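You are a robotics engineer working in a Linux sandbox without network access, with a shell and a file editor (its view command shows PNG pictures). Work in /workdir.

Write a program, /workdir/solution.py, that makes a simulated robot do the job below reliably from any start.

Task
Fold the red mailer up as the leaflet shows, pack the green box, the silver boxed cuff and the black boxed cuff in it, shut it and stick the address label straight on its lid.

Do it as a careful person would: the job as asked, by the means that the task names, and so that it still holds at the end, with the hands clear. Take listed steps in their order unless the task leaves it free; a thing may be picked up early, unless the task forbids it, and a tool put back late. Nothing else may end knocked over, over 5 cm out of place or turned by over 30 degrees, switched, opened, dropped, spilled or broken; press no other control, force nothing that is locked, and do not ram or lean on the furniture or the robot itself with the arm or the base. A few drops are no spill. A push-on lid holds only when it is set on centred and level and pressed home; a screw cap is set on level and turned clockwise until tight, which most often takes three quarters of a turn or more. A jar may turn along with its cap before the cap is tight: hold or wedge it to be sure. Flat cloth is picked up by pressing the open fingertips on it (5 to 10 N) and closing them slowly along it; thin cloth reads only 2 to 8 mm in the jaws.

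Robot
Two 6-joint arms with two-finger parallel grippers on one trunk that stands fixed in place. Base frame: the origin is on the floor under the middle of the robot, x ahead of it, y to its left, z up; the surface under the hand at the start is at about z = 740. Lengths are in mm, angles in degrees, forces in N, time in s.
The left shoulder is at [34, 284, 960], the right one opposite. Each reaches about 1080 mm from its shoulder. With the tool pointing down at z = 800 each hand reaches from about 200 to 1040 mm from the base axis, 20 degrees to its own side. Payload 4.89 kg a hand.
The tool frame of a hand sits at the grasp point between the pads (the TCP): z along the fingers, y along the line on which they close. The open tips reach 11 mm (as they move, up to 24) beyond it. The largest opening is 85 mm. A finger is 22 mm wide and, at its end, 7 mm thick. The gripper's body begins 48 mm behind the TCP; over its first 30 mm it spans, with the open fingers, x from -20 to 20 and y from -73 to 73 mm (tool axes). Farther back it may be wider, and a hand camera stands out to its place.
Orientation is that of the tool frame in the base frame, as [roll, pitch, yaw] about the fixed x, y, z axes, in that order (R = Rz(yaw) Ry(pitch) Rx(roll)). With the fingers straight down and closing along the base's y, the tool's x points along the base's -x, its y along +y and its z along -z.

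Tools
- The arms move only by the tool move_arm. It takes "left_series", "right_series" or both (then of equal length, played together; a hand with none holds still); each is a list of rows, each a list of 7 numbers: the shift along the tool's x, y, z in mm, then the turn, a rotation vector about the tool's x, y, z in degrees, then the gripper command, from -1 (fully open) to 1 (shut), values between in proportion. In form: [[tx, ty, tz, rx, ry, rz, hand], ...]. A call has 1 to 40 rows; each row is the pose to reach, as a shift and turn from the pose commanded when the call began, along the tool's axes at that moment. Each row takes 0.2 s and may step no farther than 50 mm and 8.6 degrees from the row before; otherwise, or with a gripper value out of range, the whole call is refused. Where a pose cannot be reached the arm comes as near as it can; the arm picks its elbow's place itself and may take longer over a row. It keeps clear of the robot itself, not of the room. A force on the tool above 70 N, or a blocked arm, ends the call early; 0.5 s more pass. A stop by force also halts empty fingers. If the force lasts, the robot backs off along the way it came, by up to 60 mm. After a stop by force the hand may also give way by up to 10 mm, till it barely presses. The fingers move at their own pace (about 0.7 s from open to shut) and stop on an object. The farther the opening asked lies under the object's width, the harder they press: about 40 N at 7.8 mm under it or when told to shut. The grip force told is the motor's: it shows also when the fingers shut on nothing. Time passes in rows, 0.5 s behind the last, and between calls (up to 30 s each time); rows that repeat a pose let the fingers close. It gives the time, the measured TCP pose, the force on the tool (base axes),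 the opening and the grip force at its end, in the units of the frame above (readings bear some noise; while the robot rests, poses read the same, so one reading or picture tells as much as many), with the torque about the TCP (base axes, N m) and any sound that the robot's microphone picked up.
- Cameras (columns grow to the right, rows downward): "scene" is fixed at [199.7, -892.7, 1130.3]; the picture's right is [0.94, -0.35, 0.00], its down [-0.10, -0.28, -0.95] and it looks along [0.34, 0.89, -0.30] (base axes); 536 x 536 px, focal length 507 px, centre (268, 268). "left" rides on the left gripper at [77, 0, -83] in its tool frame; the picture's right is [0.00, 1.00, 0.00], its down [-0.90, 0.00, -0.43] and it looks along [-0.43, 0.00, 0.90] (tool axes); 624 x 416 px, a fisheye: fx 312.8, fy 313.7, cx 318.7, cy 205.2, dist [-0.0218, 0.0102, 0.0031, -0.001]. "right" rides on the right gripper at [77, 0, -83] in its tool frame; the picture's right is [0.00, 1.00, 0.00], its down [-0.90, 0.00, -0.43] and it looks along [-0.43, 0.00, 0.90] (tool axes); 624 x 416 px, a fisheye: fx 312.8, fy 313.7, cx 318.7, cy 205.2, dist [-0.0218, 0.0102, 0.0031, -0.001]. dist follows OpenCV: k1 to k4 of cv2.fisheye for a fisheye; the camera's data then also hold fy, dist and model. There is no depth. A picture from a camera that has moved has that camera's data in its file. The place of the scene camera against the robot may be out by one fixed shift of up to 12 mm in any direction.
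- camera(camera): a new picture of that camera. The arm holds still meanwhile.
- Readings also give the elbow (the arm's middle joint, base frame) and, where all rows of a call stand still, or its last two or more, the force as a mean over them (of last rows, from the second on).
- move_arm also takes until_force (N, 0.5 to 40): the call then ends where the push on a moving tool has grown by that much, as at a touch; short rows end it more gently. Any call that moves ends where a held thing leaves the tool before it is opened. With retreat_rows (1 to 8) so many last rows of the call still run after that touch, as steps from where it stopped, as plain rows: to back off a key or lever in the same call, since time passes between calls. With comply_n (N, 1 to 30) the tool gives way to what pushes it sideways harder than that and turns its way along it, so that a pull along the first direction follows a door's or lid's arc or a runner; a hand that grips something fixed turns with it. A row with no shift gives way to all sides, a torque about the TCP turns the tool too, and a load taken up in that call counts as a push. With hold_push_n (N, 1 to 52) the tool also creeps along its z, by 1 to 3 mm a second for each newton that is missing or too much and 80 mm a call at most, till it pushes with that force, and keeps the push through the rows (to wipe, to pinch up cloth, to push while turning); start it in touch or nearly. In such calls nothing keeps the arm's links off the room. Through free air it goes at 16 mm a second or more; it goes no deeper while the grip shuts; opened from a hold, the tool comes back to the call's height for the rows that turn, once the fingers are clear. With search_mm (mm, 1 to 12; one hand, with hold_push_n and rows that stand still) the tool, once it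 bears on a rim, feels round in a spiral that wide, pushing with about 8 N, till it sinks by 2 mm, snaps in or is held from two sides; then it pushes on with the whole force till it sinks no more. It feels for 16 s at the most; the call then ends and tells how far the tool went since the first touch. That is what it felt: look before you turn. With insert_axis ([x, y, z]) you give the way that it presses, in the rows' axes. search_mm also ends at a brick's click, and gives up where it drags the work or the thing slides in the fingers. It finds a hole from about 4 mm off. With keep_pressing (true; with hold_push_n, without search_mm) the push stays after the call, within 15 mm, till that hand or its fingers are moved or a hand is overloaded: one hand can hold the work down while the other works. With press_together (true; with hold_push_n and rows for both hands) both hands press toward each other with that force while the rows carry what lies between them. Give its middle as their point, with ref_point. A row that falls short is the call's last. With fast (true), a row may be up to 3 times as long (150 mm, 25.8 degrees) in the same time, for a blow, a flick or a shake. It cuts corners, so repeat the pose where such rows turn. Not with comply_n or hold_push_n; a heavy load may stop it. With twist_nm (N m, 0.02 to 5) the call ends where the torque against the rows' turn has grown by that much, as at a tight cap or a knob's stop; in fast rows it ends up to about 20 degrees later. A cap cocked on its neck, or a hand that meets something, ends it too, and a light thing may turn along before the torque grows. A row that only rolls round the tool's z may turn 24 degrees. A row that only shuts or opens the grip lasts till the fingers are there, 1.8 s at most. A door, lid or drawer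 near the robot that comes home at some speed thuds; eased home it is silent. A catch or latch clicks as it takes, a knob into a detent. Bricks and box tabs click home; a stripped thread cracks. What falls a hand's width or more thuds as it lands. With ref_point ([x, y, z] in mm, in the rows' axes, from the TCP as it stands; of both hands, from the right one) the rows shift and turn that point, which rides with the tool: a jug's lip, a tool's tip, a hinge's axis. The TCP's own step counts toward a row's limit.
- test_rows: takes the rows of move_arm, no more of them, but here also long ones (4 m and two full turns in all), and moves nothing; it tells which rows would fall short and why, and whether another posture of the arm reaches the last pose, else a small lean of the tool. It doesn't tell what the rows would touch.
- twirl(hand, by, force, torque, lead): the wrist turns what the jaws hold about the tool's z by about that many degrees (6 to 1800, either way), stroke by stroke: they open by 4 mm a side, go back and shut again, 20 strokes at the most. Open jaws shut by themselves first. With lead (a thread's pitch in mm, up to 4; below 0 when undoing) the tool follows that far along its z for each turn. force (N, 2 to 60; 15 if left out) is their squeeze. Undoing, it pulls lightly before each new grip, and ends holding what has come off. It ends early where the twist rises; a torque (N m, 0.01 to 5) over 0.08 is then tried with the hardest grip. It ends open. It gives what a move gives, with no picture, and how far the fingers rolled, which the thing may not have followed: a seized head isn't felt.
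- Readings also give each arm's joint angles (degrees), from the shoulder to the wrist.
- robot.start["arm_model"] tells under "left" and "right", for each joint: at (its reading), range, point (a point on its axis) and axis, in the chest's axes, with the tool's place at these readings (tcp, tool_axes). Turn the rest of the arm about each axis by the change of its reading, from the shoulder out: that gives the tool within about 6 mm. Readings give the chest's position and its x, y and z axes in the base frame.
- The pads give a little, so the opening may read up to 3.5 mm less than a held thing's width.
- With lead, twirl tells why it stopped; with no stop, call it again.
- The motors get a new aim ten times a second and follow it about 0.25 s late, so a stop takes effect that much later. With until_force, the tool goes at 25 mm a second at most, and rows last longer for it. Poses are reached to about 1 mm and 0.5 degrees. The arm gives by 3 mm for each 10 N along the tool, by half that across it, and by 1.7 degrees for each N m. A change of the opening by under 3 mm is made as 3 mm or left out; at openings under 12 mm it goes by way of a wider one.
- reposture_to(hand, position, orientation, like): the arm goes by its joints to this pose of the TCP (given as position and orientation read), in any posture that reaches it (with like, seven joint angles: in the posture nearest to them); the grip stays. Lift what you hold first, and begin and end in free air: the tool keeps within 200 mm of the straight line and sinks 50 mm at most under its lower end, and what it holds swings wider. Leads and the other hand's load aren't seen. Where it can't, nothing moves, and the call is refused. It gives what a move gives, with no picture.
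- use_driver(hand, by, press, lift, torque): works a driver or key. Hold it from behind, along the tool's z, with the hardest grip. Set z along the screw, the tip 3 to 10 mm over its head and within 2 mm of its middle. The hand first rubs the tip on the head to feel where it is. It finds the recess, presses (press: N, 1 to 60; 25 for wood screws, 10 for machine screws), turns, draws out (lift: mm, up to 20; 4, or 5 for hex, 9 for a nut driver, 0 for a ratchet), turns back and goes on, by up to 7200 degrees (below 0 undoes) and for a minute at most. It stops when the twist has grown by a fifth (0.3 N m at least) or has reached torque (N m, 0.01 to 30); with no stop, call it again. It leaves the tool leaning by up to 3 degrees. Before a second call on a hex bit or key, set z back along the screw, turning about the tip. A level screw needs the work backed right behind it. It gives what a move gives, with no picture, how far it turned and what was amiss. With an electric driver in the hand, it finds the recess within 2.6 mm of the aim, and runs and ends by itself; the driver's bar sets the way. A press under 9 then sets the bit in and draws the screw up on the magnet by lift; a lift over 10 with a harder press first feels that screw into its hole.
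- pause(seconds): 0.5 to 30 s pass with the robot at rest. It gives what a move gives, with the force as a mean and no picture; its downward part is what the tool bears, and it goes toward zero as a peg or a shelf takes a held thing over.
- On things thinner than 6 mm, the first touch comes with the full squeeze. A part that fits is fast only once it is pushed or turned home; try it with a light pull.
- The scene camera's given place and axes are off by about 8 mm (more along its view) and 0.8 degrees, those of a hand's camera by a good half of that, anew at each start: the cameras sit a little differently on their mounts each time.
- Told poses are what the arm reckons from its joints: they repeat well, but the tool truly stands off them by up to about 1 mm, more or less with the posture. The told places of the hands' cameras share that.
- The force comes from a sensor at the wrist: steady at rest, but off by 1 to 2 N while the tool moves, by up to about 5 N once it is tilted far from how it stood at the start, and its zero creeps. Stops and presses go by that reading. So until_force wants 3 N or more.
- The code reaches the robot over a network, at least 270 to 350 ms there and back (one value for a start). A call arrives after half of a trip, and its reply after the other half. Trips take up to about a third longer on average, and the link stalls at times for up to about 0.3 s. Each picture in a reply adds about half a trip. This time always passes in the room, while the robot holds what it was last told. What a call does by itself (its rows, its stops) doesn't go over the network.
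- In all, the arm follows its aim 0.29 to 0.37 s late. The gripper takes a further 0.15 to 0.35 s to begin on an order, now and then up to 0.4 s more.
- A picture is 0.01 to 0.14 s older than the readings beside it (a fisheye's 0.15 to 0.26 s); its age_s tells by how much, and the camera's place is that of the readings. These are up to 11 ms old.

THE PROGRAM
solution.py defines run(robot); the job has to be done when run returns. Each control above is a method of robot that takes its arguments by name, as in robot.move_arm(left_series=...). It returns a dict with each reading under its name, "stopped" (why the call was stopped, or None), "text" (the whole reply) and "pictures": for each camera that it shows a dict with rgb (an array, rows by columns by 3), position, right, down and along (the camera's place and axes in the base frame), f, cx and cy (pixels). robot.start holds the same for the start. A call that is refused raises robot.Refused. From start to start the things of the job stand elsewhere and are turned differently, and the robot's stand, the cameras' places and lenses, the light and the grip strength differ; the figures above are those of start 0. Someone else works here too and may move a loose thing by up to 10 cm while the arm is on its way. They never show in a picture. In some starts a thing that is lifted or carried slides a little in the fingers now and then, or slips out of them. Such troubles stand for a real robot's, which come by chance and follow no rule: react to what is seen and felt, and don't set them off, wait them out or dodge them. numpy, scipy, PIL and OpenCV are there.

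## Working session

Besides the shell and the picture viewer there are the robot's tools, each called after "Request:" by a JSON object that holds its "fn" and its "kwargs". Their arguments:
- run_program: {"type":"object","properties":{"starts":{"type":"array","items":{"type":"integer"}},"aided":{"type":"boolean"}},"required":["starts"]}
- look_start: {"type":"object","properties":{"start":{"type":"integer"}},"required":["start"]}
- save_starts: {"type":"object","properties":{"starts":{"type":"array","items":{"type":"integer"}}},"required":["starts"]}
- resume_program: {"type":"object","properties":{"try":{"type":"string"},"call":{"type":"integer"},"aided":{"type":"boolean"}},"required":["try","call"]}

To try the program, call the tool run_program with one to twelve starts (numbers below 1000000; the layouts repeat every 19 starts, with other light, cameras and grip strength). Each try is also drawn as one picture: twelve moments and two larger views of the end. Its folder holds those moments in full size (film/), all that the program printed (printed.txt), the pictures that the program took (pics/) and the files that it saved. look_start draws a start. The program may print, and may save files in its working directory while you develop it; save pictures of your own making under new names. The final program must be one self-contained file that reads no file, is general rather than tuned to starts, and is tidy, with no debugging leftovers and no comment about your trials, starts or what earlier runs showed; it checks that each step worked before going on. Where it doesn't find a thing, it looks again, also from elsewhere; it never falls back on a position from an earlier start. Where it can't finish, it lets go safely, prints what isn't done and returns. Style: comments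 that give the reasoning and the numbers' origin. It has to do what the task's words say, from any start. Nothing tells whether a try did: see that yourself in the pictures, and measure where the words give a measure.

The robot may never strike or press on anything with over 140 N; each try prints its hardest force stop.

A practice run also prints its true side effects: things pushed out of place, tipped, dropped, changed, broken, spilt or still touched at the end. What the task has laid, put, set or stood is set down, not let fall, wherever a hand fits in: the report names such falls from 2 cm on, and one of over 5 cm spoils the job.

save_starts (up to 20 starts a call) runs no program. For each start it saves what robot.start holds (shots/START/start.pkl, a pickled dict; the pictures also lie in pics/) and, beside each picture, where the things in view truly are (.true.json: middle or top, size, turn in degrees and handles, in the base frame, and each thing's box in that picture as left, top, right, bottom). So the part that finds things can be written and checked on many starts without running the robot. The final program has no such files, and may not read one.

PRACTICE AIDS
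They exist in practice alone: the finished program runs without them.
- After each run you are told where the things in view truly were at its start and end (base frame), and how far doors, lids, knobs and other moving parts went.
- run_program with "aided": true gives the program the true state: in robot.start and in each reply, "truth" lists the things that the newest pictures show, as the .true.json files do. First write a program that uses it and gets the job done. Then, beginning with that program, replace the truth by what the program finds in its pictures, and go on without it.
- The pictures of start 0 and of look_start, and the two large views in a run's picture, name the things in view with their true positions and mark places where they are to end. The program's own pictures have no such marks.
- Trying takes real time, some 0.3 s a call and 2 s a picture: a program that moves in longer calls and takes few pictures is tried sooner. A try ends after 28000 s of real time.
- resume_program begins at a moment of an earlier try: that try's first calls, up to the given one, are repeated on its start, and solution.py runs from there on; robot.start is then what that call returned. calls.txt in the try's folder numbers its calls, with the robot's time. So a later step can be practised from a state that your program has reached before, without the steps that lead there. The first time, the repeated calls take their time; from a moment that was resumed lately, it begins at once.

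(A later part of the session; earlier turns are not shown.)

```bash
cd /workdir && cp solution.py final_108.py && cat src/p5.py
```

```text
# ----------------------------------------------------------------------------------------- folding

# Where the mailer is folded: both arms reach all round it, clear of the leaflet and the feeder.
FOLDING_PLACE = vec(500, -170)
# Where it is shut: the left arm can lay the label there while the right one stands over the lid.
LABELLING_PLACE = vec(520, -70)


class Folder(Eyes):
    """A crease springs back to about 0.6 of the farthest fold, less 8 degrees. So each panel that
    has to stay upright is folded to about 165 degrees before it is let go."""

    def hover(self):
        """Bring both hands to where their cameras see the mailer from either side."""
        for hand in HAND.values():
            self.rise(hand, 200)
        # Across first and then down, since a hand may be above the raised lid.
        self.play({hand: [self.tip((-20, side * 175, z), DOWN) for z in (max(200, self.tip_point(hand)[2]), 200)]
                   for side, hand in HAND.items()})

    def inspect(self, *creases):
        self.hover()
        try:
            self.look(*creases)
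        except Trouble:
            self.play({hand: [self.tip((-60, side * 230, OVER_LID), DOWN, 85)] for side, hand in HAND.items()})
            self.look(*dict.fromkeys(('front', 'back', 'lid') + creases))
            self.hover()

    def make_sure(self, limits, step, *arguments):
        """Repeat a step, which skips what is done already, until its creases stand within limits."""
        for _ in range(3):
            try:
                step(*arguments)
                finished = True
            except (Trouble, self.robot.Refused) as trouble:
                print(f'{step.__name__}: {trouble}')
                finished = False
                self.withdraw()
            self.inspect(*limits)
            wrong = {crease: round(self.angles[crease]) for crease, (low, high) in limits.items()
                     if not low <= self.angles[crease] <= high}
            if finished and not wrong:
                return
            if wrong:
                print(f'{step.__name__}: creases out of place: {wrong}')
        raise Trouble(f'{step.__name__} does not succeed')

    def hold(self, hand, x, y, R, force, height=120):
        """Pin the mailer to the table with shut fingers, which go on pressing until they are moved."""
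        self.move(hand, self.tip((x, y, height), R))
        if height > WALL:
            self.check_unmoved()
        corner = 11 * abs(R[2, 0]) + 7 * abs(R[2, 1])
        self.move(hand, self.tip((x, y, 14 + corner), R))
        if not self.move(hand, self.tip((x, y, -6), R), until_force=5):
            raise Trouble('no table is felt under the mailer')
        self.press(hand, force, keep_pressing=True)
        self.check_unmoved()

    def hold_floor(self, side):
        """Pin the floor with the far hand, to work on this side."""
        R = lean(0, -8 * side, 90 * side)
        self.recentre(FOLDING_PLACE)
        self.play({HAND[side]: [self.tip((-20, side * 230, 150), DOWN)],
                   HAND[-side]: [self.tip((-5, -side * 75, 130), R)]})
        self.hold(HAND[-side], 0, -side * 55, R, 30)

    def slope(self):
        """The lid's slope from upright; it is 90 degrees when the lid is shut."""
        return self.angles['back'] + self.angles['lid'] - 90

    def on_lid(self, slope, along, y=0, inside=0):
        (c, s), (cw, sw) = cos_sin(slope), cos_sin(self.angles['back'])
        return vec(HALF_DEPTH + WALL * cw - along * s - inside * c, y, 1.5 + WALL * sw + along * c - inside * s)

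    def on_tuck(self, hand, slope, fold, gap=0, out=0):
        """Jaws on the tuck flap, 32 mm from its crease. The left hand leans out to turn with the flap."""
        flap = rot(Y, -slope - fold)
        R = flap @ lean(0, 35 if hand == 'left' else -12, 90)
        point = self.on_lid(slope, LID, 5 if hand == 'left' else 0) + 32 * flap[:, 2] - out * R[:, 2]
        return *self.tip(point, R)[:2], gap

    def take_tuck(self, hand, back=0):
        """Pinch the tuck flap from above and bring it upright, with the lid leaning back so far."""
        slope, fold = self.slope(), self.angles['tuck']
        self.rise(hand, OVER_LID)
        self.move(hand, self.on_tuck(hand, slope, fold, 85, 80))
        self.check_unmoved()
        self.move(hand, self.on_tuck(hand, slope, fold, 85))
        self.move(hand, jaws(20))
        self.pinch(hand)
        self.angles.update(back=90, lid=-1 - back, tuck=1 + back)
        self.move(hand, self.on_tuck(hand, -back, back), step=10)

    def hold_lid(self, side, back=0):
        """Pin the mailer by pressing down on its upright lid, which also holds the back wall upright."""
        self.take_tuck(HAND[side], back)
        self.press(HAND[side], 20, keep_pressing=True)
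        self.check_unmoved()

    def release_lid(self, side):
        hand = HAND[side]
        self.move(hand, (self.pose(hand)[0] + Z, None, None))
        self.move(hand, jaws(60), STAY)
        position, R = self.pose(hand)
        self.move(hand, (position - 90 * R[:, 2], R, None), self.tip((20, side * 230, OVER_LID), DOWN))
        self.angles['lid'] = -13

    def slide(self, hand, x, y):
        """Move the hand so that the mailer, if it follows, comes to lie here, square to the robot."""
        position, R, _ = self.aim[hand]
        back = self.axes.T
        self.move(hand, (vec(x, y, TABLE) + back @ (position - self.origin), back @ R, None), step=20, turn=3)
        self.place = vec(x, y, 0)

    def recentre(self, goal):
        """Drag the mailer by its raised front wall if it is not where the arms need it."""
        def at(height, gap=40):
            return self.tip((-HALF_DEPTH, -35, height), lean(yaw=90), gap)

        for _ in range(3):
            if np.linalg.norm(self.place[:2] - goal) < 10 and abs(self.place[2]) < 2.5:
                return
            self.move('right', at(180), at(95))
            self.check_unmoved()
            if not self.move('right', at(54), until_force=4):
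                self.move('right', at(54, 16), step=3)
                self.pinch('right')
                self.slide('right', *goal)
                self.move('right', at(54), STAY)
            self.inspect()
        raise Trouble('the mailer does not come to its place')

    def lift_edge(self, hand, crease, edge, inward, radius, arc=45):
        """Get a finger under a flat panel: push its pad against the cut edge and swing up in an arc.

        Returns the function that puts that fingertip at (distance in from the edge, height, tilt).
        """
        upright = frame(-Z, inward)
        if upright[0, 0] > 0:
            upright = frame(-Z, -inward)
        outer = -np.sign(inward @ upright[:, 1]) / 2

        def at(distance, height, tilt=3.5, gap=78):
            R = rot(np.cross(Z, inward), -tilt) @ upright
            return self.tip(edge + inward * distance + Z * height, R, gap, (0, outer * gap))

        def push(since):
            return (since - self.force(hand)) @ self.axes @ inward

        self.move(hand, at(-10, 120))
        # The pad's friction lifts the edge once it bears on it with 4 N or more.
        for preload in (4, 5.5, 7) if self.angles[crease] < 9 else ():
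            self.move(hand, at(-10, 8))
            free = self.force(hand)
            self.move(hand, at(-10, -6), until_force=3)
            level = self.tip_point(hand, (0, outer * 78))[2] + 0.3
            self.move(hand, at(-7, level + 0.8), at(-4, level))
            distance, clear = -4, self.force(hand)
            while push(clear) < preload and distance < 12:
                distance += 1
                self.move(hand, at(distance, level))
            self.move(hand, *[at(distance + radius - (radius - 1.5 * share) * c, level + (radius - 1.5 * share) * s)
                              for share in (1 / 3, 2 / 3, 1) for c, s in [cos_sin(arc * share)]])
            if push(free) > 2:
                break
            self.move(hand, at(-10, 60))
        self.move(hand, at(-8, 0.6 * radius, 12), at(-10, 20, 30), at(-4, 7, 40))
        return at

    def raise_back(self):
        """Fold the back wall by its lid: pinch the right wing and carry the lid over the floor."""
        if self.angles['back'] > 20:
            return
        along = 68

        def wing(wall, lid, fold, gap=0, slant=35, out=0):
            """Jaws on the wing, with the wall and the lid at these slopes and the wing folded so far."""
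            (cw, sw), (cl, sl), (cf, sf) = cos_sin(wall), cos_sin(lid), cos_sin(fold)
            up_lid, normal = vec(cl, 0, sl), vec(-sl, 0, cl)
            outward = normal * sf - Y * cf
            z = -(np.array([outward, up_lid]).T @ cos_sin(slant))
            point = vec(HALF_DEPTH + WALL * cw, -102, 1.5 + WALL * sw) + along * up_lid + 39 * outward - out * z
            return self.origin + self.axes @ point, self.axes @ frame(z, Y * sf + normal * cf), gap

        self.play({'left': [self.tip((200, 120, 200), DOWN)], 'right': [self.tip((200, -150, 200), DOWN, 78)]})
        self.hold('left', 226, 20, lean(0, 10), 20)
        at = self.lift_edge('right', 'right wing', vec(226, -168, 0), Y, 66)
        self.angles['right wing'] = 15
        self.rise('left', 60)
        self.hold('left', -44, 20, lean(-20, 10, -30), 30, 60)
        self.move('right', at(14, 7, 40), at(24, 10, 30),
                  wing(0, 0, 75, 78, 15, -4), wing(0, 0, 78, 50), wing(0, 0, 80, 16))
        self.pinch('right')
        self.angles['right wing'] = 79
        # With the wing in hand, slide the blank square and away from the leaflet.
        self.rise('left', 60)
        self.move('left', self.tip((-20, 120, 200), DOWN))
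        self.look()
        self.slide('right', max(self.place[0] - 15, min(self.place[0], 380)), FOLDING_PLACE[1] - 5)
        self.look()
        self.hold('left', -44, 20, lean(-20, 10, -30), 30)
        self.move('right', jaws(16), STAY, wing(0, 0, 80, 16))
        self.pinch('right')
        # The wing unfolds on the way, which keeps the wrist within its range, and ends a little bent back.
        self.move('right', *[wing(*k) for k in (
            (15, 15, 76), (30, 30, 68), (45, 44, 56), (60, 58, 42), (75, 68, 27), (90, 78, 12),
            (103, 83, 5), (115, 88, 0), (135, 96, -8), (150, 100, -16), (163, 100, -21))])
        self.press('right', 33, self.axes @ vec(-0.2, 0, -1), 10)
        along += (self.pose('right')[0] - wing(163, 100, -21)[0])[2]
        self.move('right', *[wing(*k) for k in (
            (160, 100, -21), (145, 98, -15), (130, 92, -9), (110, 80, -3), (90, 63, -3))])
        self.move('left', self.tip((-50, 25, 60), lean(-20, 10, -30)), self.tip((-30, 120, 200), DOWN))
        self.move('right', wing(90, 63, -3, 50), STAY, wing(90, 63, -3, 50, out=70))
        self.angles.update({'back': 82, 'lid': -29, 'right wing': -3, 'left back ear': -36, 'right back ear': -36})

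    def push_back(self):
        """Push the mailer out by its back wall, so that the front wall can be reached from outside."""
        def at(x, height):
            return self.tip((x, 0, height), lean(-20), 80, (-11, 0))

        self.move('left', at(40, 120))
        self.check_unmoved()
        self.move('left', at(50, 14), at(HALF_DEPTH, 14))
        self.slide('left', max(FOLDING_PLACE[0], self.place[0] + 5), self.place[1])
        self.move('left', at(45, 16), at(20, 120))

    def raise_front(self):
        """Raise the front wall by its left ear, then push it over from outside."""
        def ear(wall, fold, gap=0, slant=40, out=0):
            (cw, sw), (cf, sf) = cos_sin(wall), cos_sin(fold)
            up_wall, normal = vec(-cw, 0, sw), vec(sw, 0, cw)
            outward = Y * cf + normal * sf
            z = -(np.array([outward, up_wall]).T @ cos_sin(slant))
            point = vec(-HALF_DEPTH, 110, 1.5) + 52 * up_wall + 39 * outward - out * z
            return self.origin + self.axes @ point, self.axes @ frame(z, Y * sf - normal * cf), gap

        def push(wall, radius=62):
            c, s = cos_sin(wall)
            R = lean(-np.interp(wall, (120, 170), (42, 25)), np.interp(wall, (90, 150), (0, 15)), -90)
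            return self.tip((-HALF_DEPTH - radius * c - 1.5 * s, 60, 1.5 + radius * s - 1.5 * c), R, 0, (0, 7))

        if self.angles['front'] > 85:
            return
        if self.angles['front'] < 28:
            self.play({'left': [self.tip((-100, 140, 150), DOWN, 78)],
                       'right': [self.tip((-20, -230, 190), DOWN), self.tip((-105, -30, 130), lean(0, -10))]})
            self.hold('right', -105, -20, lean(0, -10), 20)
            at = self.lift_edge('left', 'left front ear', vec(-100, 170, 0), -Y, 60)
            self.angles['left front ear'] = 15
            self.rise('right', 60)
            self.hold('right', 36, -45, lean(-8, -6), 35, 60)
            self.move('left', at(14, 7, 40), at(24, 10, 30), ear(0, 75, 78, 15, -2), ear(0, 78, 50), ear(0, 80, 16))
            self.pinch('left')
            self.move('left', *[ear(*k) for k in (
                (15, 78), (30, 72), (45, 62), (60, 50), (75, 35), (88, 20), (98, 6), (98, 6),
                (88, -8), (80, -22), (80, -22), (68, -5))])
            self.move('left', ear(68, -5, 50), STAY, ear(68, -5, 50, out=70))
        else:
            self.hold('right', 36, -45, lean(-8, -6), 35)
        self.move('left', self.tip((-150, 200, 130), lean(-20, 20)), self.tip((-180, 120, 100), lean(-35, 10, -70)),
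                  push(25, 120), push(25, 70), *map(push, (38, 50, 60, 65, 70)))
        # A loaded fingertip has to slide slowly, or it catches. The last part presses the ears flat.
        self.move('left', *map(push, np.arange(71.5, 161, 1.5)))
        self.press('left', 35, self.axes @ vec(0.1, 0, -1), 8)
        self.move('left', *[push(wall, 64) for wall in (155, 140, 125, 110, 95, 80)], push(70, 110))
        self.angles.update({'front': 92, 'left front ear': -41, 'right front ear': -41})

    def fold_ear(self, side, end):
        """Sweep an ear inward with the shut fingers. end is +1 at the back and -1 at the front."""
        hand = HAND[side]

        def at(fold, height=24, radius=47):
            c, s = cos_sin(fold)
            along, normal = vec(-end * s, side * c, 0), vec(end * c, side * s, 0)
            # The hand leans away from the walls, and at the back also from the lid's wing.
            if end > 0:
                R = lean(np.interp(fold, (-20, 40, 130, 170), (12, 0, -10, -11)),
                         side * np.interp(fold, (0, 45, 90, 130, 170), (53, 46, 36, 24, 10)))
            else:
                R = rot(Z, -side * np.clip(fold, -45, 0)) @ lean(
                    np.interp(fold, (0, 50, 130, 170), (-14, 0, 10, 11)),
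                    side * np.interp(fold, (-20, 50, 90, 130, 170), (0, 34, 36, 24, 10)))
            point = vec(end * HALF_DEPTH, side * 110, height) + radius * along + clearance(R, normal) * normal
            return self.tip(point, R)

        if end > 0:
            behind = (70, 260, 130), (132, 215, 60), (132, 146, 24), (110, 150, 24), (90, 155, 24)
            self.move(hand, *[self.tip((x, side * y, z), lean(8, side * 53)) for x, y, z in behind], step=30)
        else:
            self.move(hand, at(-20, 110, 100), at(-64, 100, 52), at(-62, 24, 52))
        self.move(hand, *map(at, range(0 if end > 0 else -50, 171, 10)), step=30)
        self.move(hand, at(150), at(130), at(105), at(80), at(70, 24, 55), at(70, 110, 90))

    def fold_ears(self, side):
        ears = {end: f'{HAND[side]} {name} ear' for end, name in ((1, 'back'), (-1, 'front'))}
        self.hold_floor(side)
        for end, ear in ears.items():
            if self.angles[ear] < 75:
                self.fold_ear(side, end)
                self.angles[ear] = 87

    def straighten_walls(self):
        """Folding the ears has pushed both walls outward; bring them upright again."""
        def front(x, height):
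            return self.tip((x, -75, height), lean(-12, -10), 0, (-11, 0))

        def top(wall, lid, behind=11, up=-18):
            """Fingertips behind the tuck flap's edge, which is 201 mm up the lid."""
            (cw, sw), (cl, sl) = cos_sin(wall), cos_sin(wall + lid)
            edge = vec(HALF_DEPTH + WALL * cw + 201.5 * cl, -65, 1.5 + WALL * sw + 201.5 * sl)
            return self.tip(edge + (behind, 0, up), DOWN)

        self.hold_floor(-1)
        self.move('right', front(-100, 120), front(-100, 45), front(-72, 45), front(-63, 45), STAY,
                  front(-72, 45), front(-100, 45), front(-100, 120))
        now = self.angles['back'], self.angles['lid']
        self.move('right', self.tip((-60, -200, 200), DOWN), self.tip((40, -200, 300), DOWN),
                  top(*now, 30, 80), top(*now, 30))
        self.move('right', *[top(*k) for k in np.linspace(now, (92, -18), 6)], top(92, -4), STAY, step=20)
        self.move('right', top(92, -18, 14), top(92, -18, 14, 50), self.tip((40, -200, OVER_LID), DOWN))
        self.angles.update(front=91, back=87, lid=-17)

    def fold_side(self, side):
        """Stand a side wall up, roll its inner part over the ears and latch it in the floor."""
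        hand = HAND[side]

        def upper(slope, radius):
            """The back of the inner finger against the wall, this far out from the floor's crease."""
            c, s = cos_sin(slope)
            return self.tip((0, side * (113 + radius * c), radius * s), lean(0, side * 45), 66, (0, -side * 36.5))

        def astride(y, height, tilt, gap):
            """The outer finger's pad against the wall, while the inner one rolls the rest over."""
            return self.tip((0, side * y, height), lean(0, side * tilt), gap, (0, side * gap / 2))

        rest = self.angles[f'{hand} outer']
        if rest < 80:
            self.clicks = 0
        self.recentre(FOLDING_PLACE)
        self.move(hand, self.tip((-20, side * 230, 150), DOWN))
        # Leaning back, the lid cannot buckle at its hinge, and its wing is clear of the rising wall.
        self.hold_lid(-side, 4)
        if rest < 20:
            at = self.lift_edge(hand, f'{hand} inner', vec(0, side * 277, 0), -side * Y, 80, 40)

            def under(slope, radius, tilt=35, gap=78):
                c, s = cos_sin(slope)
                return at(164 - radius * c, radius * s, tilt, gap)

            # After a first fold past upright the wall rests at 45 degrees, with room under it.
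            self.move(hand, at(14, 7, 40), at(26, 18, 40), under(20, 135, 40), under(35, 130, 40), under(50, 125),
                      under(65, 122), under(80, 120), under(95, 118), under(106, 113, gap=45))
            self.move(hand, under(95, 118, gap=45), under(85, 122), under(65, 130), under(50, 150), under(45, 190, 40))
        if self.angles[f'{hand} inner'] < 45:
            self.move(hand, upper(40, 165), upper(45, 125), upper(60, 118), upper(75, 116))
            self.move(hand, upper(90, 115), upper(105, 113))
        else:
            # A wall that was rolled but not latched has sprung out as a hook: pass the inner finger over it.
            arc = [astride(117 + 55 * c, 55 * s, 55, 85) for slope in np.linspace(rest - 12, 90, 5)
                   for c, s in [cos_sin(slope)]]
            self.move(hand, astride(225, 75, 55, 85), *arc, step=15)
        self.angles.update({f'{hand} outer': 50, f'{hand} rim': 35, f'{hand} inner': 65})
        self.move(hand, astride(117, 60, 42, 64))
        self.move(hand, *[astride(116, height, tilt, gap) for height, tilt, gap in (
            (62, 25, 58), (58, 12, 52), (52, 4, 46), (46, 0, 38), (46, 0, 38))])
        self.latch(side)
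        self.angles.update({f'{hand} outer': 90, f'{hand} rim': 92, f'{hand} inner': 88,
                            f'{hand} front ear': 90, f'{hand} back ear': 90})

    def latch(self, side):
        """Close the jaws on the double wall with the palm on its rim, then press the tabs home.

        The tabs rub on the floor before they reach their slots, and jam if the finger bears them
        down. So the hand rises while it swings the inner wall out, and goes down only afterward.
        """
        hand = HAND[side]
        self.move(hand, *[self.tip((0, side * 116.5, height), DOWN, gap, (0, side * gap / 2)) for height, gap in (
            (26, 38), (28, 30), (30, 24), (32, 19), (34, 15), (34, 15))], step=5)
        if self.gap(hand) > 24:
            raise Trouble('the inner wall does not go in')
        for x in (0, 15, -15):
            self.move(hand, self.tip((x, side * 109.5, 28), DOWN, 15), self.tip((x, side * 109.5, 6), DOWN, 15), step=5)
            self.move(hand, jaws(0))
            # The pinch brings the tabs over their slots but takes most of the push, so ease it under load.
            self.move(hand, *[STAY] * 6, *[jaws(14)] * 8, hold_push_n=45)
            self.move(hand, self.tip((x, side * 109.5, 28), DOWN, 14))
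            if self.clicks:
                break
        self.move(hand, jaws(24))
        self.rise(hand, 130)
        self.release_lid(-side)
        if not self.clicks:
            raise Trouble('the tabs do not click')

    def fold_tray(self):
        self.inspect()
        self.make_sure({'back': (70, 100), 'lid': (-45, 5), 'right wing': (-15, 40)}, self.raise_back)
        self.make_sure({}, self.push_back)
        self.make_sure({'front': (85, 100)}, self.raise_front)
        for side, hand in HAND.items():
            self.make_sure({'front': (65, 100), 'back': (55, 100), 'lid': (-45, 5), f'{hand} back ear': (75, 105),
                            f'{hand} front ear': (75, 105)}, self.fold_ears, side)
        self.make_sure({'front': (86, 97), 'back': (79, 97), 'lid': (-35, 5)}, self.straighten_walls)
        for side in (-1, 1):
            self.make_sure({f'{HAND[side]} outer': (84, 96), 'back': (70, 100), 'lid': (-35, 10)}, self.fold_side, side)
```

```bash
cd /workdir && ls runs/108_start102 && tail -22 runs/108_start102/calls.txt | cut -c1-260; cat dev/build.py; cat src/dbg.py | head -60
```

```text
calls.txt
film
film.png
pics
printed.txt
solution.py
71 114.6 s move_arm
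72 115.8 s move_arm
73 117.0 s move_arm
74 118.2 s move_arm
75 119.7 s move_arm
76 122.1 s move_arm
77 123.5 s move_arm
78 125.9 s move_arm
79 127.3 s move_arm
80 129.0 s move_arm
81 131.2 s move_arm
82 131.5 s camera
83 131.9 s camera
84 132.4 s camera
85 135.8 s move_arm
86 142.0 s move_arm
87 144.1 s move_arm
88 145.8 s move_arm
89 147.0 s move_arm
90 148.8 s move_arm
91 150.0 s move_arm
92 151.2 s move_arm
"""build.py final | dbg | resume RUN TAG[#k] CODE"""
import sys,glob,json,re,os
os.chdir('/workdir')
t='\n'.join(open(f'src/{n}.py').read().strip('\n')+'\n\n' for n in 'p1 p2 p2b p3 p4 p5 p6 p7'.split()).rstrip('\n')+'\n'
m=sys.argv[1]
if m!='final': t+=open('src/dbg.py').read()
if m=='resume':
    d=glob.glob(f'runs/{sys.argv[2]}*')[0]; tag,_,k=sys.argv[3].partition('#')
    S=[s for s in map(json.loads,open(d+'/state.jsonl')) if s['tag'].startswith(tag)]; s=S[int(k or 0)]
    import pickle; am=json.loads(json.dumps(pickle.load(open('shots/0/start.pkl','rb'))['arm_model'],default=lambda o:o.tolist()))
    t=t.replace('RESUME = None',f'RESUME = {(s,sys.argv[4],am)!r}')
    c=[l for l in open(d+'/calls.txt') if f" {s['time']:.1f} s" in l]
    print(d,s['tag'],s['time'],s['n']); print(''.join(c))
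open('solution.py','w').write(t); compile(t,'solution.py','exec')
print(len(t.splitlines()),'lines')


# ============================================================ development only
import json, traceback, time as _time, inspect as _inspect
np.set_printoptions(precision=1, suppress=True, linewidth=200)
def note(*a):
    with open('log.txt', 'a') as f: print(*a, file=f)

class Proxy:
    def __init__(s, r): s.r = r; s.start = r.start; s.Refused = r.Refused; s.last = r.start; s.T = {}; s.n = 0
    def where(s):
        names = [f.function for f in _inspect.stack(0)[2:]]
        return '/'.join(n for n in names[::-1] if n not in ('_run_module_as_main', '_run_code', 'run', '<module>', 'wrapped', 'move', 'play', 'make_sure', '<listcomp>', '<genexpr>', 'view', 'main', '_run'))[-70:]
    def move_arm(s, **kw):
        r = s.last = s.r.move_arm(**kw); s.n += 1
        opts = {k: v for k, v in kw.items() if not k.endswith('series') and k != 'insert_axis'}
        for h in ('left', 'right'):
            if h + '_series' in kw:
                note(f"  t={r['time_s']:.1f} {s.where()} {h[0]} n={len(kw[h+'_series'])} p={vec(*r[h+'_position'])} F={vec(*r[h+'_force'])} gap={r[h+'_finger_gap']:.1f} {opts or ''} {(r['stopped'] or '')[:60]} {'CLICK' if 'click' in r['text'] else ''} {'THUD' if 'thud' in r['text'] else ''}")
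        return r
    def test_rows(s, **kw):
        r = s.r.test_rows(**kw); s.n += 1
        if 'every row is in reach' not in r['text']: note('   test', s.where(), r['text'][:160].replace('\n', ' '))
        return r
    def camera(s, camera):
        r = s.r.camera(camera=camera); T = r.get('truth', []); s.n += 1
        for t in T: s.T[t['name'].replace('red mailer ', '') + (str(t['centre']) if 'cuff' in t['name'] else '')] = t
        with open('truth.jsonl', 'a') as f:
            print(json.dumps(dict(tag=s.where(), cam=camera, truth=T, **{k: v for k, v in s.last.items() if k.startswith(('left_', 'right_', 'time'))})), file=f)
        return r

def _ab(n): return ''.join(w[0] for w in n.split())

def dump(job, tag):
    st = dict(tag=tag, time=job.reply['time_s'], n=job.robot.n, place=None if job.place is None else list(map(float, job.place)), angles={k: float(v) for k, v in job.angles.items()},
              mounts={k: v.tolist() for k, v in job.mounts.items()}, gains={k: v.tolist() for k, v in job.gains.items()},
              things=[(t.name, None if t.place is None else list(map(float, t.place)), float(t.shine)) for t in [job.green] + job.cuffs])
    with open('state.jsonl', 'a') as f: print(json.dumps(st), file=f)

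def restore(job, st):
    job.place = None if st['place'] is None else vec(*st['place']); job.angles.update(st['angles'])
    for k, v in st['mounts'].items(): job.mounts[k][:] = v
    job.gains = {k: np.array(v, np.float32) for k, v in st['gains'].items()}
    for t, (n, p, sh) in zip([job.green] + job.cuffs, st['things']): t.name, t.place, t.shine = n, None if p is None else vec(*p), sh

def _wrap(cls, name, before=None, after=None):
    f = getattr(cls, name)
    def wrapped(self, *a, **k):
        if before: before(self, name, a)
        try: r = f(self, *a, **k)
        except Trouble as e:
            note(f'!! {name}{a if name != "make_sure" else ""}: {e}')
            raise
        if after: after(self, name, a, r)
        return r
    wrapped.__name__ = name
    setattr(cls, name, wrapped)

def _step(job, name, a):
    tag = name + ' ' + ' '.join(getattr(x, 'name', str(x)) for x in a if not callable(x))
```

```bash
cd /workdir && ls runs/108_start102/film runs/108_start102/pics | tail -32 | tr '\n' ' '; python dev/build.py dbg; cat src/p6.py
```

```text
045_right.json 045_right.png 050_right.json 050_right.png 053_right.json 053_right.png 066_right.json 066_right.png 070_scene.json 070_scene.png 071_left.json 071_left.png 072_right.json 072_right.png 076_scene.json 076_scene.png 077_left.json 077_left.png 078_right.json 078_right.png 083_scene.json 083_scene.png 084_left.json 084_left.png 085_right.json 085_right.png 103_scene.json 103_scene.png 104_left.json 104_left.png 105_right.json 105_right.png 1832 lines
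# ----------------------------------------------------------------------------------------- packing

OVER_WALL = 112                     # the walls' 82 mm, and as much as a thing can slide while it is held


class Packer(Folder):
    """Things are carried 15 mm over the table where they can be, so that a slip does no harm."""

    def plan_grip(self, thing):
        """Orientation, width between the jaws and fingertip height of a grip that the arm can reach.

        Close to the robot's body the hand has to lean away from it, about its closing direction.
        """
        length, width, top = thing.size
        floor = 3 if self.in_tray(thing.place) else 0
        for tilt in (0, 15, 25):
            for across, turn in [(width, 0)] + [(length, 90)] * (tilt > 0 and length < 70):
                yaw = (thing.place[2] + turn + 90) % 180 - 90
                for height in floor + 0.2 * tilt + vec(*thing.heights):
                    for R in (lean(yaw=yaw), lean(yaw=yaw - np.copysign(180, yaw))):
                        R = rot(R[:, 1], tilt * np.sign(R[1, 1])) @ R
                        position, now, gap = self.aim[thing.hand]
                        if self.reaches(thing.hand, (position, blend(now, R, 0.5), gap), *[
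                                (vec(*thing.place[:2], TABLE + z) - R[:, 2] * tip_reach(across), R, gap)
                                for z in (top + 50, height - 2)]):
                            return R, across, height
        raise Trouble(f'the {thing.name} is out of reach')

    def grasp(self, thing):
        """Look, come close, look again in case the thing was moved meanwhile, and grip it."""
        hand, top = thing.hand, thing.size[2]
        margin = 24
        for _ in range(6):
            self.rise(hand, top + 125)
            # The camera is on the robot's side of the hand, so it also sees from farther out.
            for out in (0, 50, 100):
                above = vec(thing.place[0] + out, thing.place[1], TABLE + top + 125), None, min(85, thing.size[1] + 24)
                if self.reaches(hand, (above[0], self.aim[hand][1], above[2])):
                    self.move(hand, (vec(*above[0][:2], self.aim[hand][0][2]), None, above[2]), above)
                    break
            self.find(thing)
            x, y = self.local(thing.place)
            if self.angles['front'] > 80 and abs(x) < 130 and 113 < abs(y) < 190:
                # There is no room for the hand between the thing and the tray: draw the tray away.
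                self.hover()
                self.recentre(self.place[:2] - (0, np.sign(y) * (215 - abs(y))))
                continue
            R, across, height = self.plan_grip(thing)
            planned, opening = thing.place, min(85, across + margin)

            def at(z):
                return vec(*thing.place[:2], TABLE + z) - R[:, 2] * tip_reach(across), R, opening

            def approach():
                self.move(hand, at(self.aim[hand][0][2] - TABLE - tip_reach(across)), at(top + 15), step=25)

            approach()
            self.find(thing)
            if np.linalg.norm(thing.place[:2] - planned[:2]) > 8:
                continue
            approach()
            if self.move(hand, at(height), until_force=4):
                # A finger has met a neighbour: go again with the jaws less wide.
                margin = 10
                continue
            # 6 mm under the width makes about 30 N.
            self.move(hand, jaws(across - 6), STAY)
            if abs(self.gap(hand) - across) < 3.5:
                return across
            self.move(hand, jaws(opening), STAY)
        raise Trouble(f'the {thing.name} cannot be gripped')

    def bring(self, thing, route):
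        """Carry a thing through the legs of (x, y, lift, yaw) that route yields, setting it down after each.

        route is told whether the hand is upright. Returns False if the thing slipped out on the way.
        """
        hand, across = thing.hand, self.grasp(thing)
        position, R, _ = self.aim[hand]
        offset = position - vec(*thing.place[:2], TABLE + 3 * self.in_tray(thing.place))
        # The thing looks the same after half a turn; count its yaw as near the hand's as can be.
        hand_yaw = lean_of(R)[2]
        yaw = hand_yaw + (thing.place[2] - hand_yaw + 90) % 180 - 90
        if across == thing.size[1]:
            yaw = hand_yaw

        def carry(leg, **options):
            turns = [rot(Z, (yaw if goal[3] is None else goal[3]) - yaw) for goal in leg]
            touched = self.move(hand, *[(vec(*goal[:2], TABLE + goal[2]) + turn @ offset, turn @ R, None)
                                        for goal, turn in zip(leg, turns)], **options)
            if self.gap(hand) < across - 4:
                raise Slip(f'the {thing.name} slipped out')
            return touched

        def lower(goal):
            """Go down until something bears the thing, and tell how high over the table that is."""
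            if not carry([(*goal[:2], -10, goal[3])], until_force=4):
                raise Trouble(f'nothing bears the {thing.name}')
            return self.pose(hand)[0][2] - offset[2] - TABLE

        self.carrying = hand, thing.name
        try:
            carry([(*thing.place[:2], 15, None)], step=5)
            for leg in route(R[2, 2] < -0.99):
                carry(leg, step=25)
                height = lower(leg[-1])
                if height > 45:
                    # It has come down on a wall: take it back.
                    carry(leg[::-1], step=25)
                    lower(leg[0])
                if height > 6:
                    # It has slid in the fingers, and goes no farther without a new grip.
                    break
            self.move(hand, jaws(across + 12), STAY)
            arrived = True
        except Slip as slip:
            print(slip)
            arrived = False
        self.carrying = None
        thing.place = vec(*self.pose(hand)[0][:2], 0)
        self.rise(hand, 175)
        return arrived

    def free_spots(self):
        """Two bare spots of table beyond the blank's right flap, for the cuffs to wait on."""
        self.move('right', (vec(580, -560, TABLE + 300), DOWN, 85))
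        view, around = self.view('right'), np.linspace(-55, 55, 12)
        spots = []
        for spot in ((540, -630), (690, -630), (390, -630), (540, -760), (690, -760)):
            rgb = view.sample(view.project(grid((*spot, 0), around, around, 0)))
            if np.sum(wood(rgb) > 0) > max(40, 0.85 * np.sum(black(rgb) < 0)):
                spots.append(spot)
        if len(spots) < 2:
            raise Trouble('there is no room to put the cuffs aside')
        return sorted(spots[:2])

    def clear_table(self):
        """The cuffs stand where the right arm has to fold, so they are put aside first."""
        self.play({hand: [(vec(520, side * 300, TABLE + 280), DOWN, 85)] for side, hand in HAND.items()})
        for cuff in self.cuffs:
            self.find(cuff)
        # Near goes to near, and the outer cuff first, so that neither crosses the other's way.
        plan = zip(sorted(self.cuffs, key=lambda cuff: cuff.place[0]), self.free_spots())
        for cuff, spot in sorted(plan, key=lambda pair: pair[0].place[1]):
            if not any(self.bring(cuff, lambda upright: [[(*spot, 15, 0)]]) for _ in range(4)):
                raise Trouble('a cuff keeps slipping')
            self.find(cuff)
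        self.cuffs.sort(key=lambda cuff: -cuff.shine)
        self.cuffs[0].name, self.cuffs[1].name = 'silver boxed cuff', 'black boxed cuff'

    def put_in(self, thing, x, y):
        """Set a thing at this spot of the tray's floor, its length along x, and see that it is there."""
        side = 1 if thing.hand == 'left' else -1

        def spot(x, y, lift):
            return *(self.origin + self.axes @ vec(x, y, 0))[:2], lift, self.place[2]

        def route(upright):
            here = self.local(thing.place)
            if not upright:
                # A leaning hand does not fit the tray: set the thing down where it can be taken upright.
                yield [spot(-60, side * 300, 15)]
                return
            start = (*thing.place[:2], OVER_WALL, None)
            if side * here[1] > 220:
                # Straight inward first, past the other cuff, and then up beside the tray.
                yield [spot(here[0], side * min(side * here[1], 350), 15), spot(-10, side * 250, 15)]
                start = spot(-10, side * 250, OVER_WALL)
                self.look()
            yield [start, spot(x, y, OVER_WALL)]

        self.move(HAND[-side], self.tip((-20, -side * 230, 200), DOWN, 85))
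        for _ in range(5):
            if self.bring(thing, route):
                self.find(thing)
                self.look()
                askew = (thing.place[2] - self.place[2] + 90) % 180 - 90
                # A shorter thing has that much more room along the tray's depth.
                if (np.abs((*(self.local(thing.place) - (x, y)), askew)) < (51 - thing.size[0] / 2, 6, 8)).all():
                    return
        raise Trouble(f'the {thing.name} does not get into its place')

    def pack(self):
        """The green box in the middle and a cuff on either side, clear of the wings and the tuck flap."""
        self.recentre(FOLDING_PLACE)
        self.move('left', (vec(420, 330, TABLE + 260), DOWN, 85))
        self.find(self.green)
        self.make_sure({}, self.put_in, self.green, 12, 0)
        for cuff, y in zip(self.cuffs, (54, -54)):
            self.make_sure({}, self.put_in, cuff, 11, y)
```

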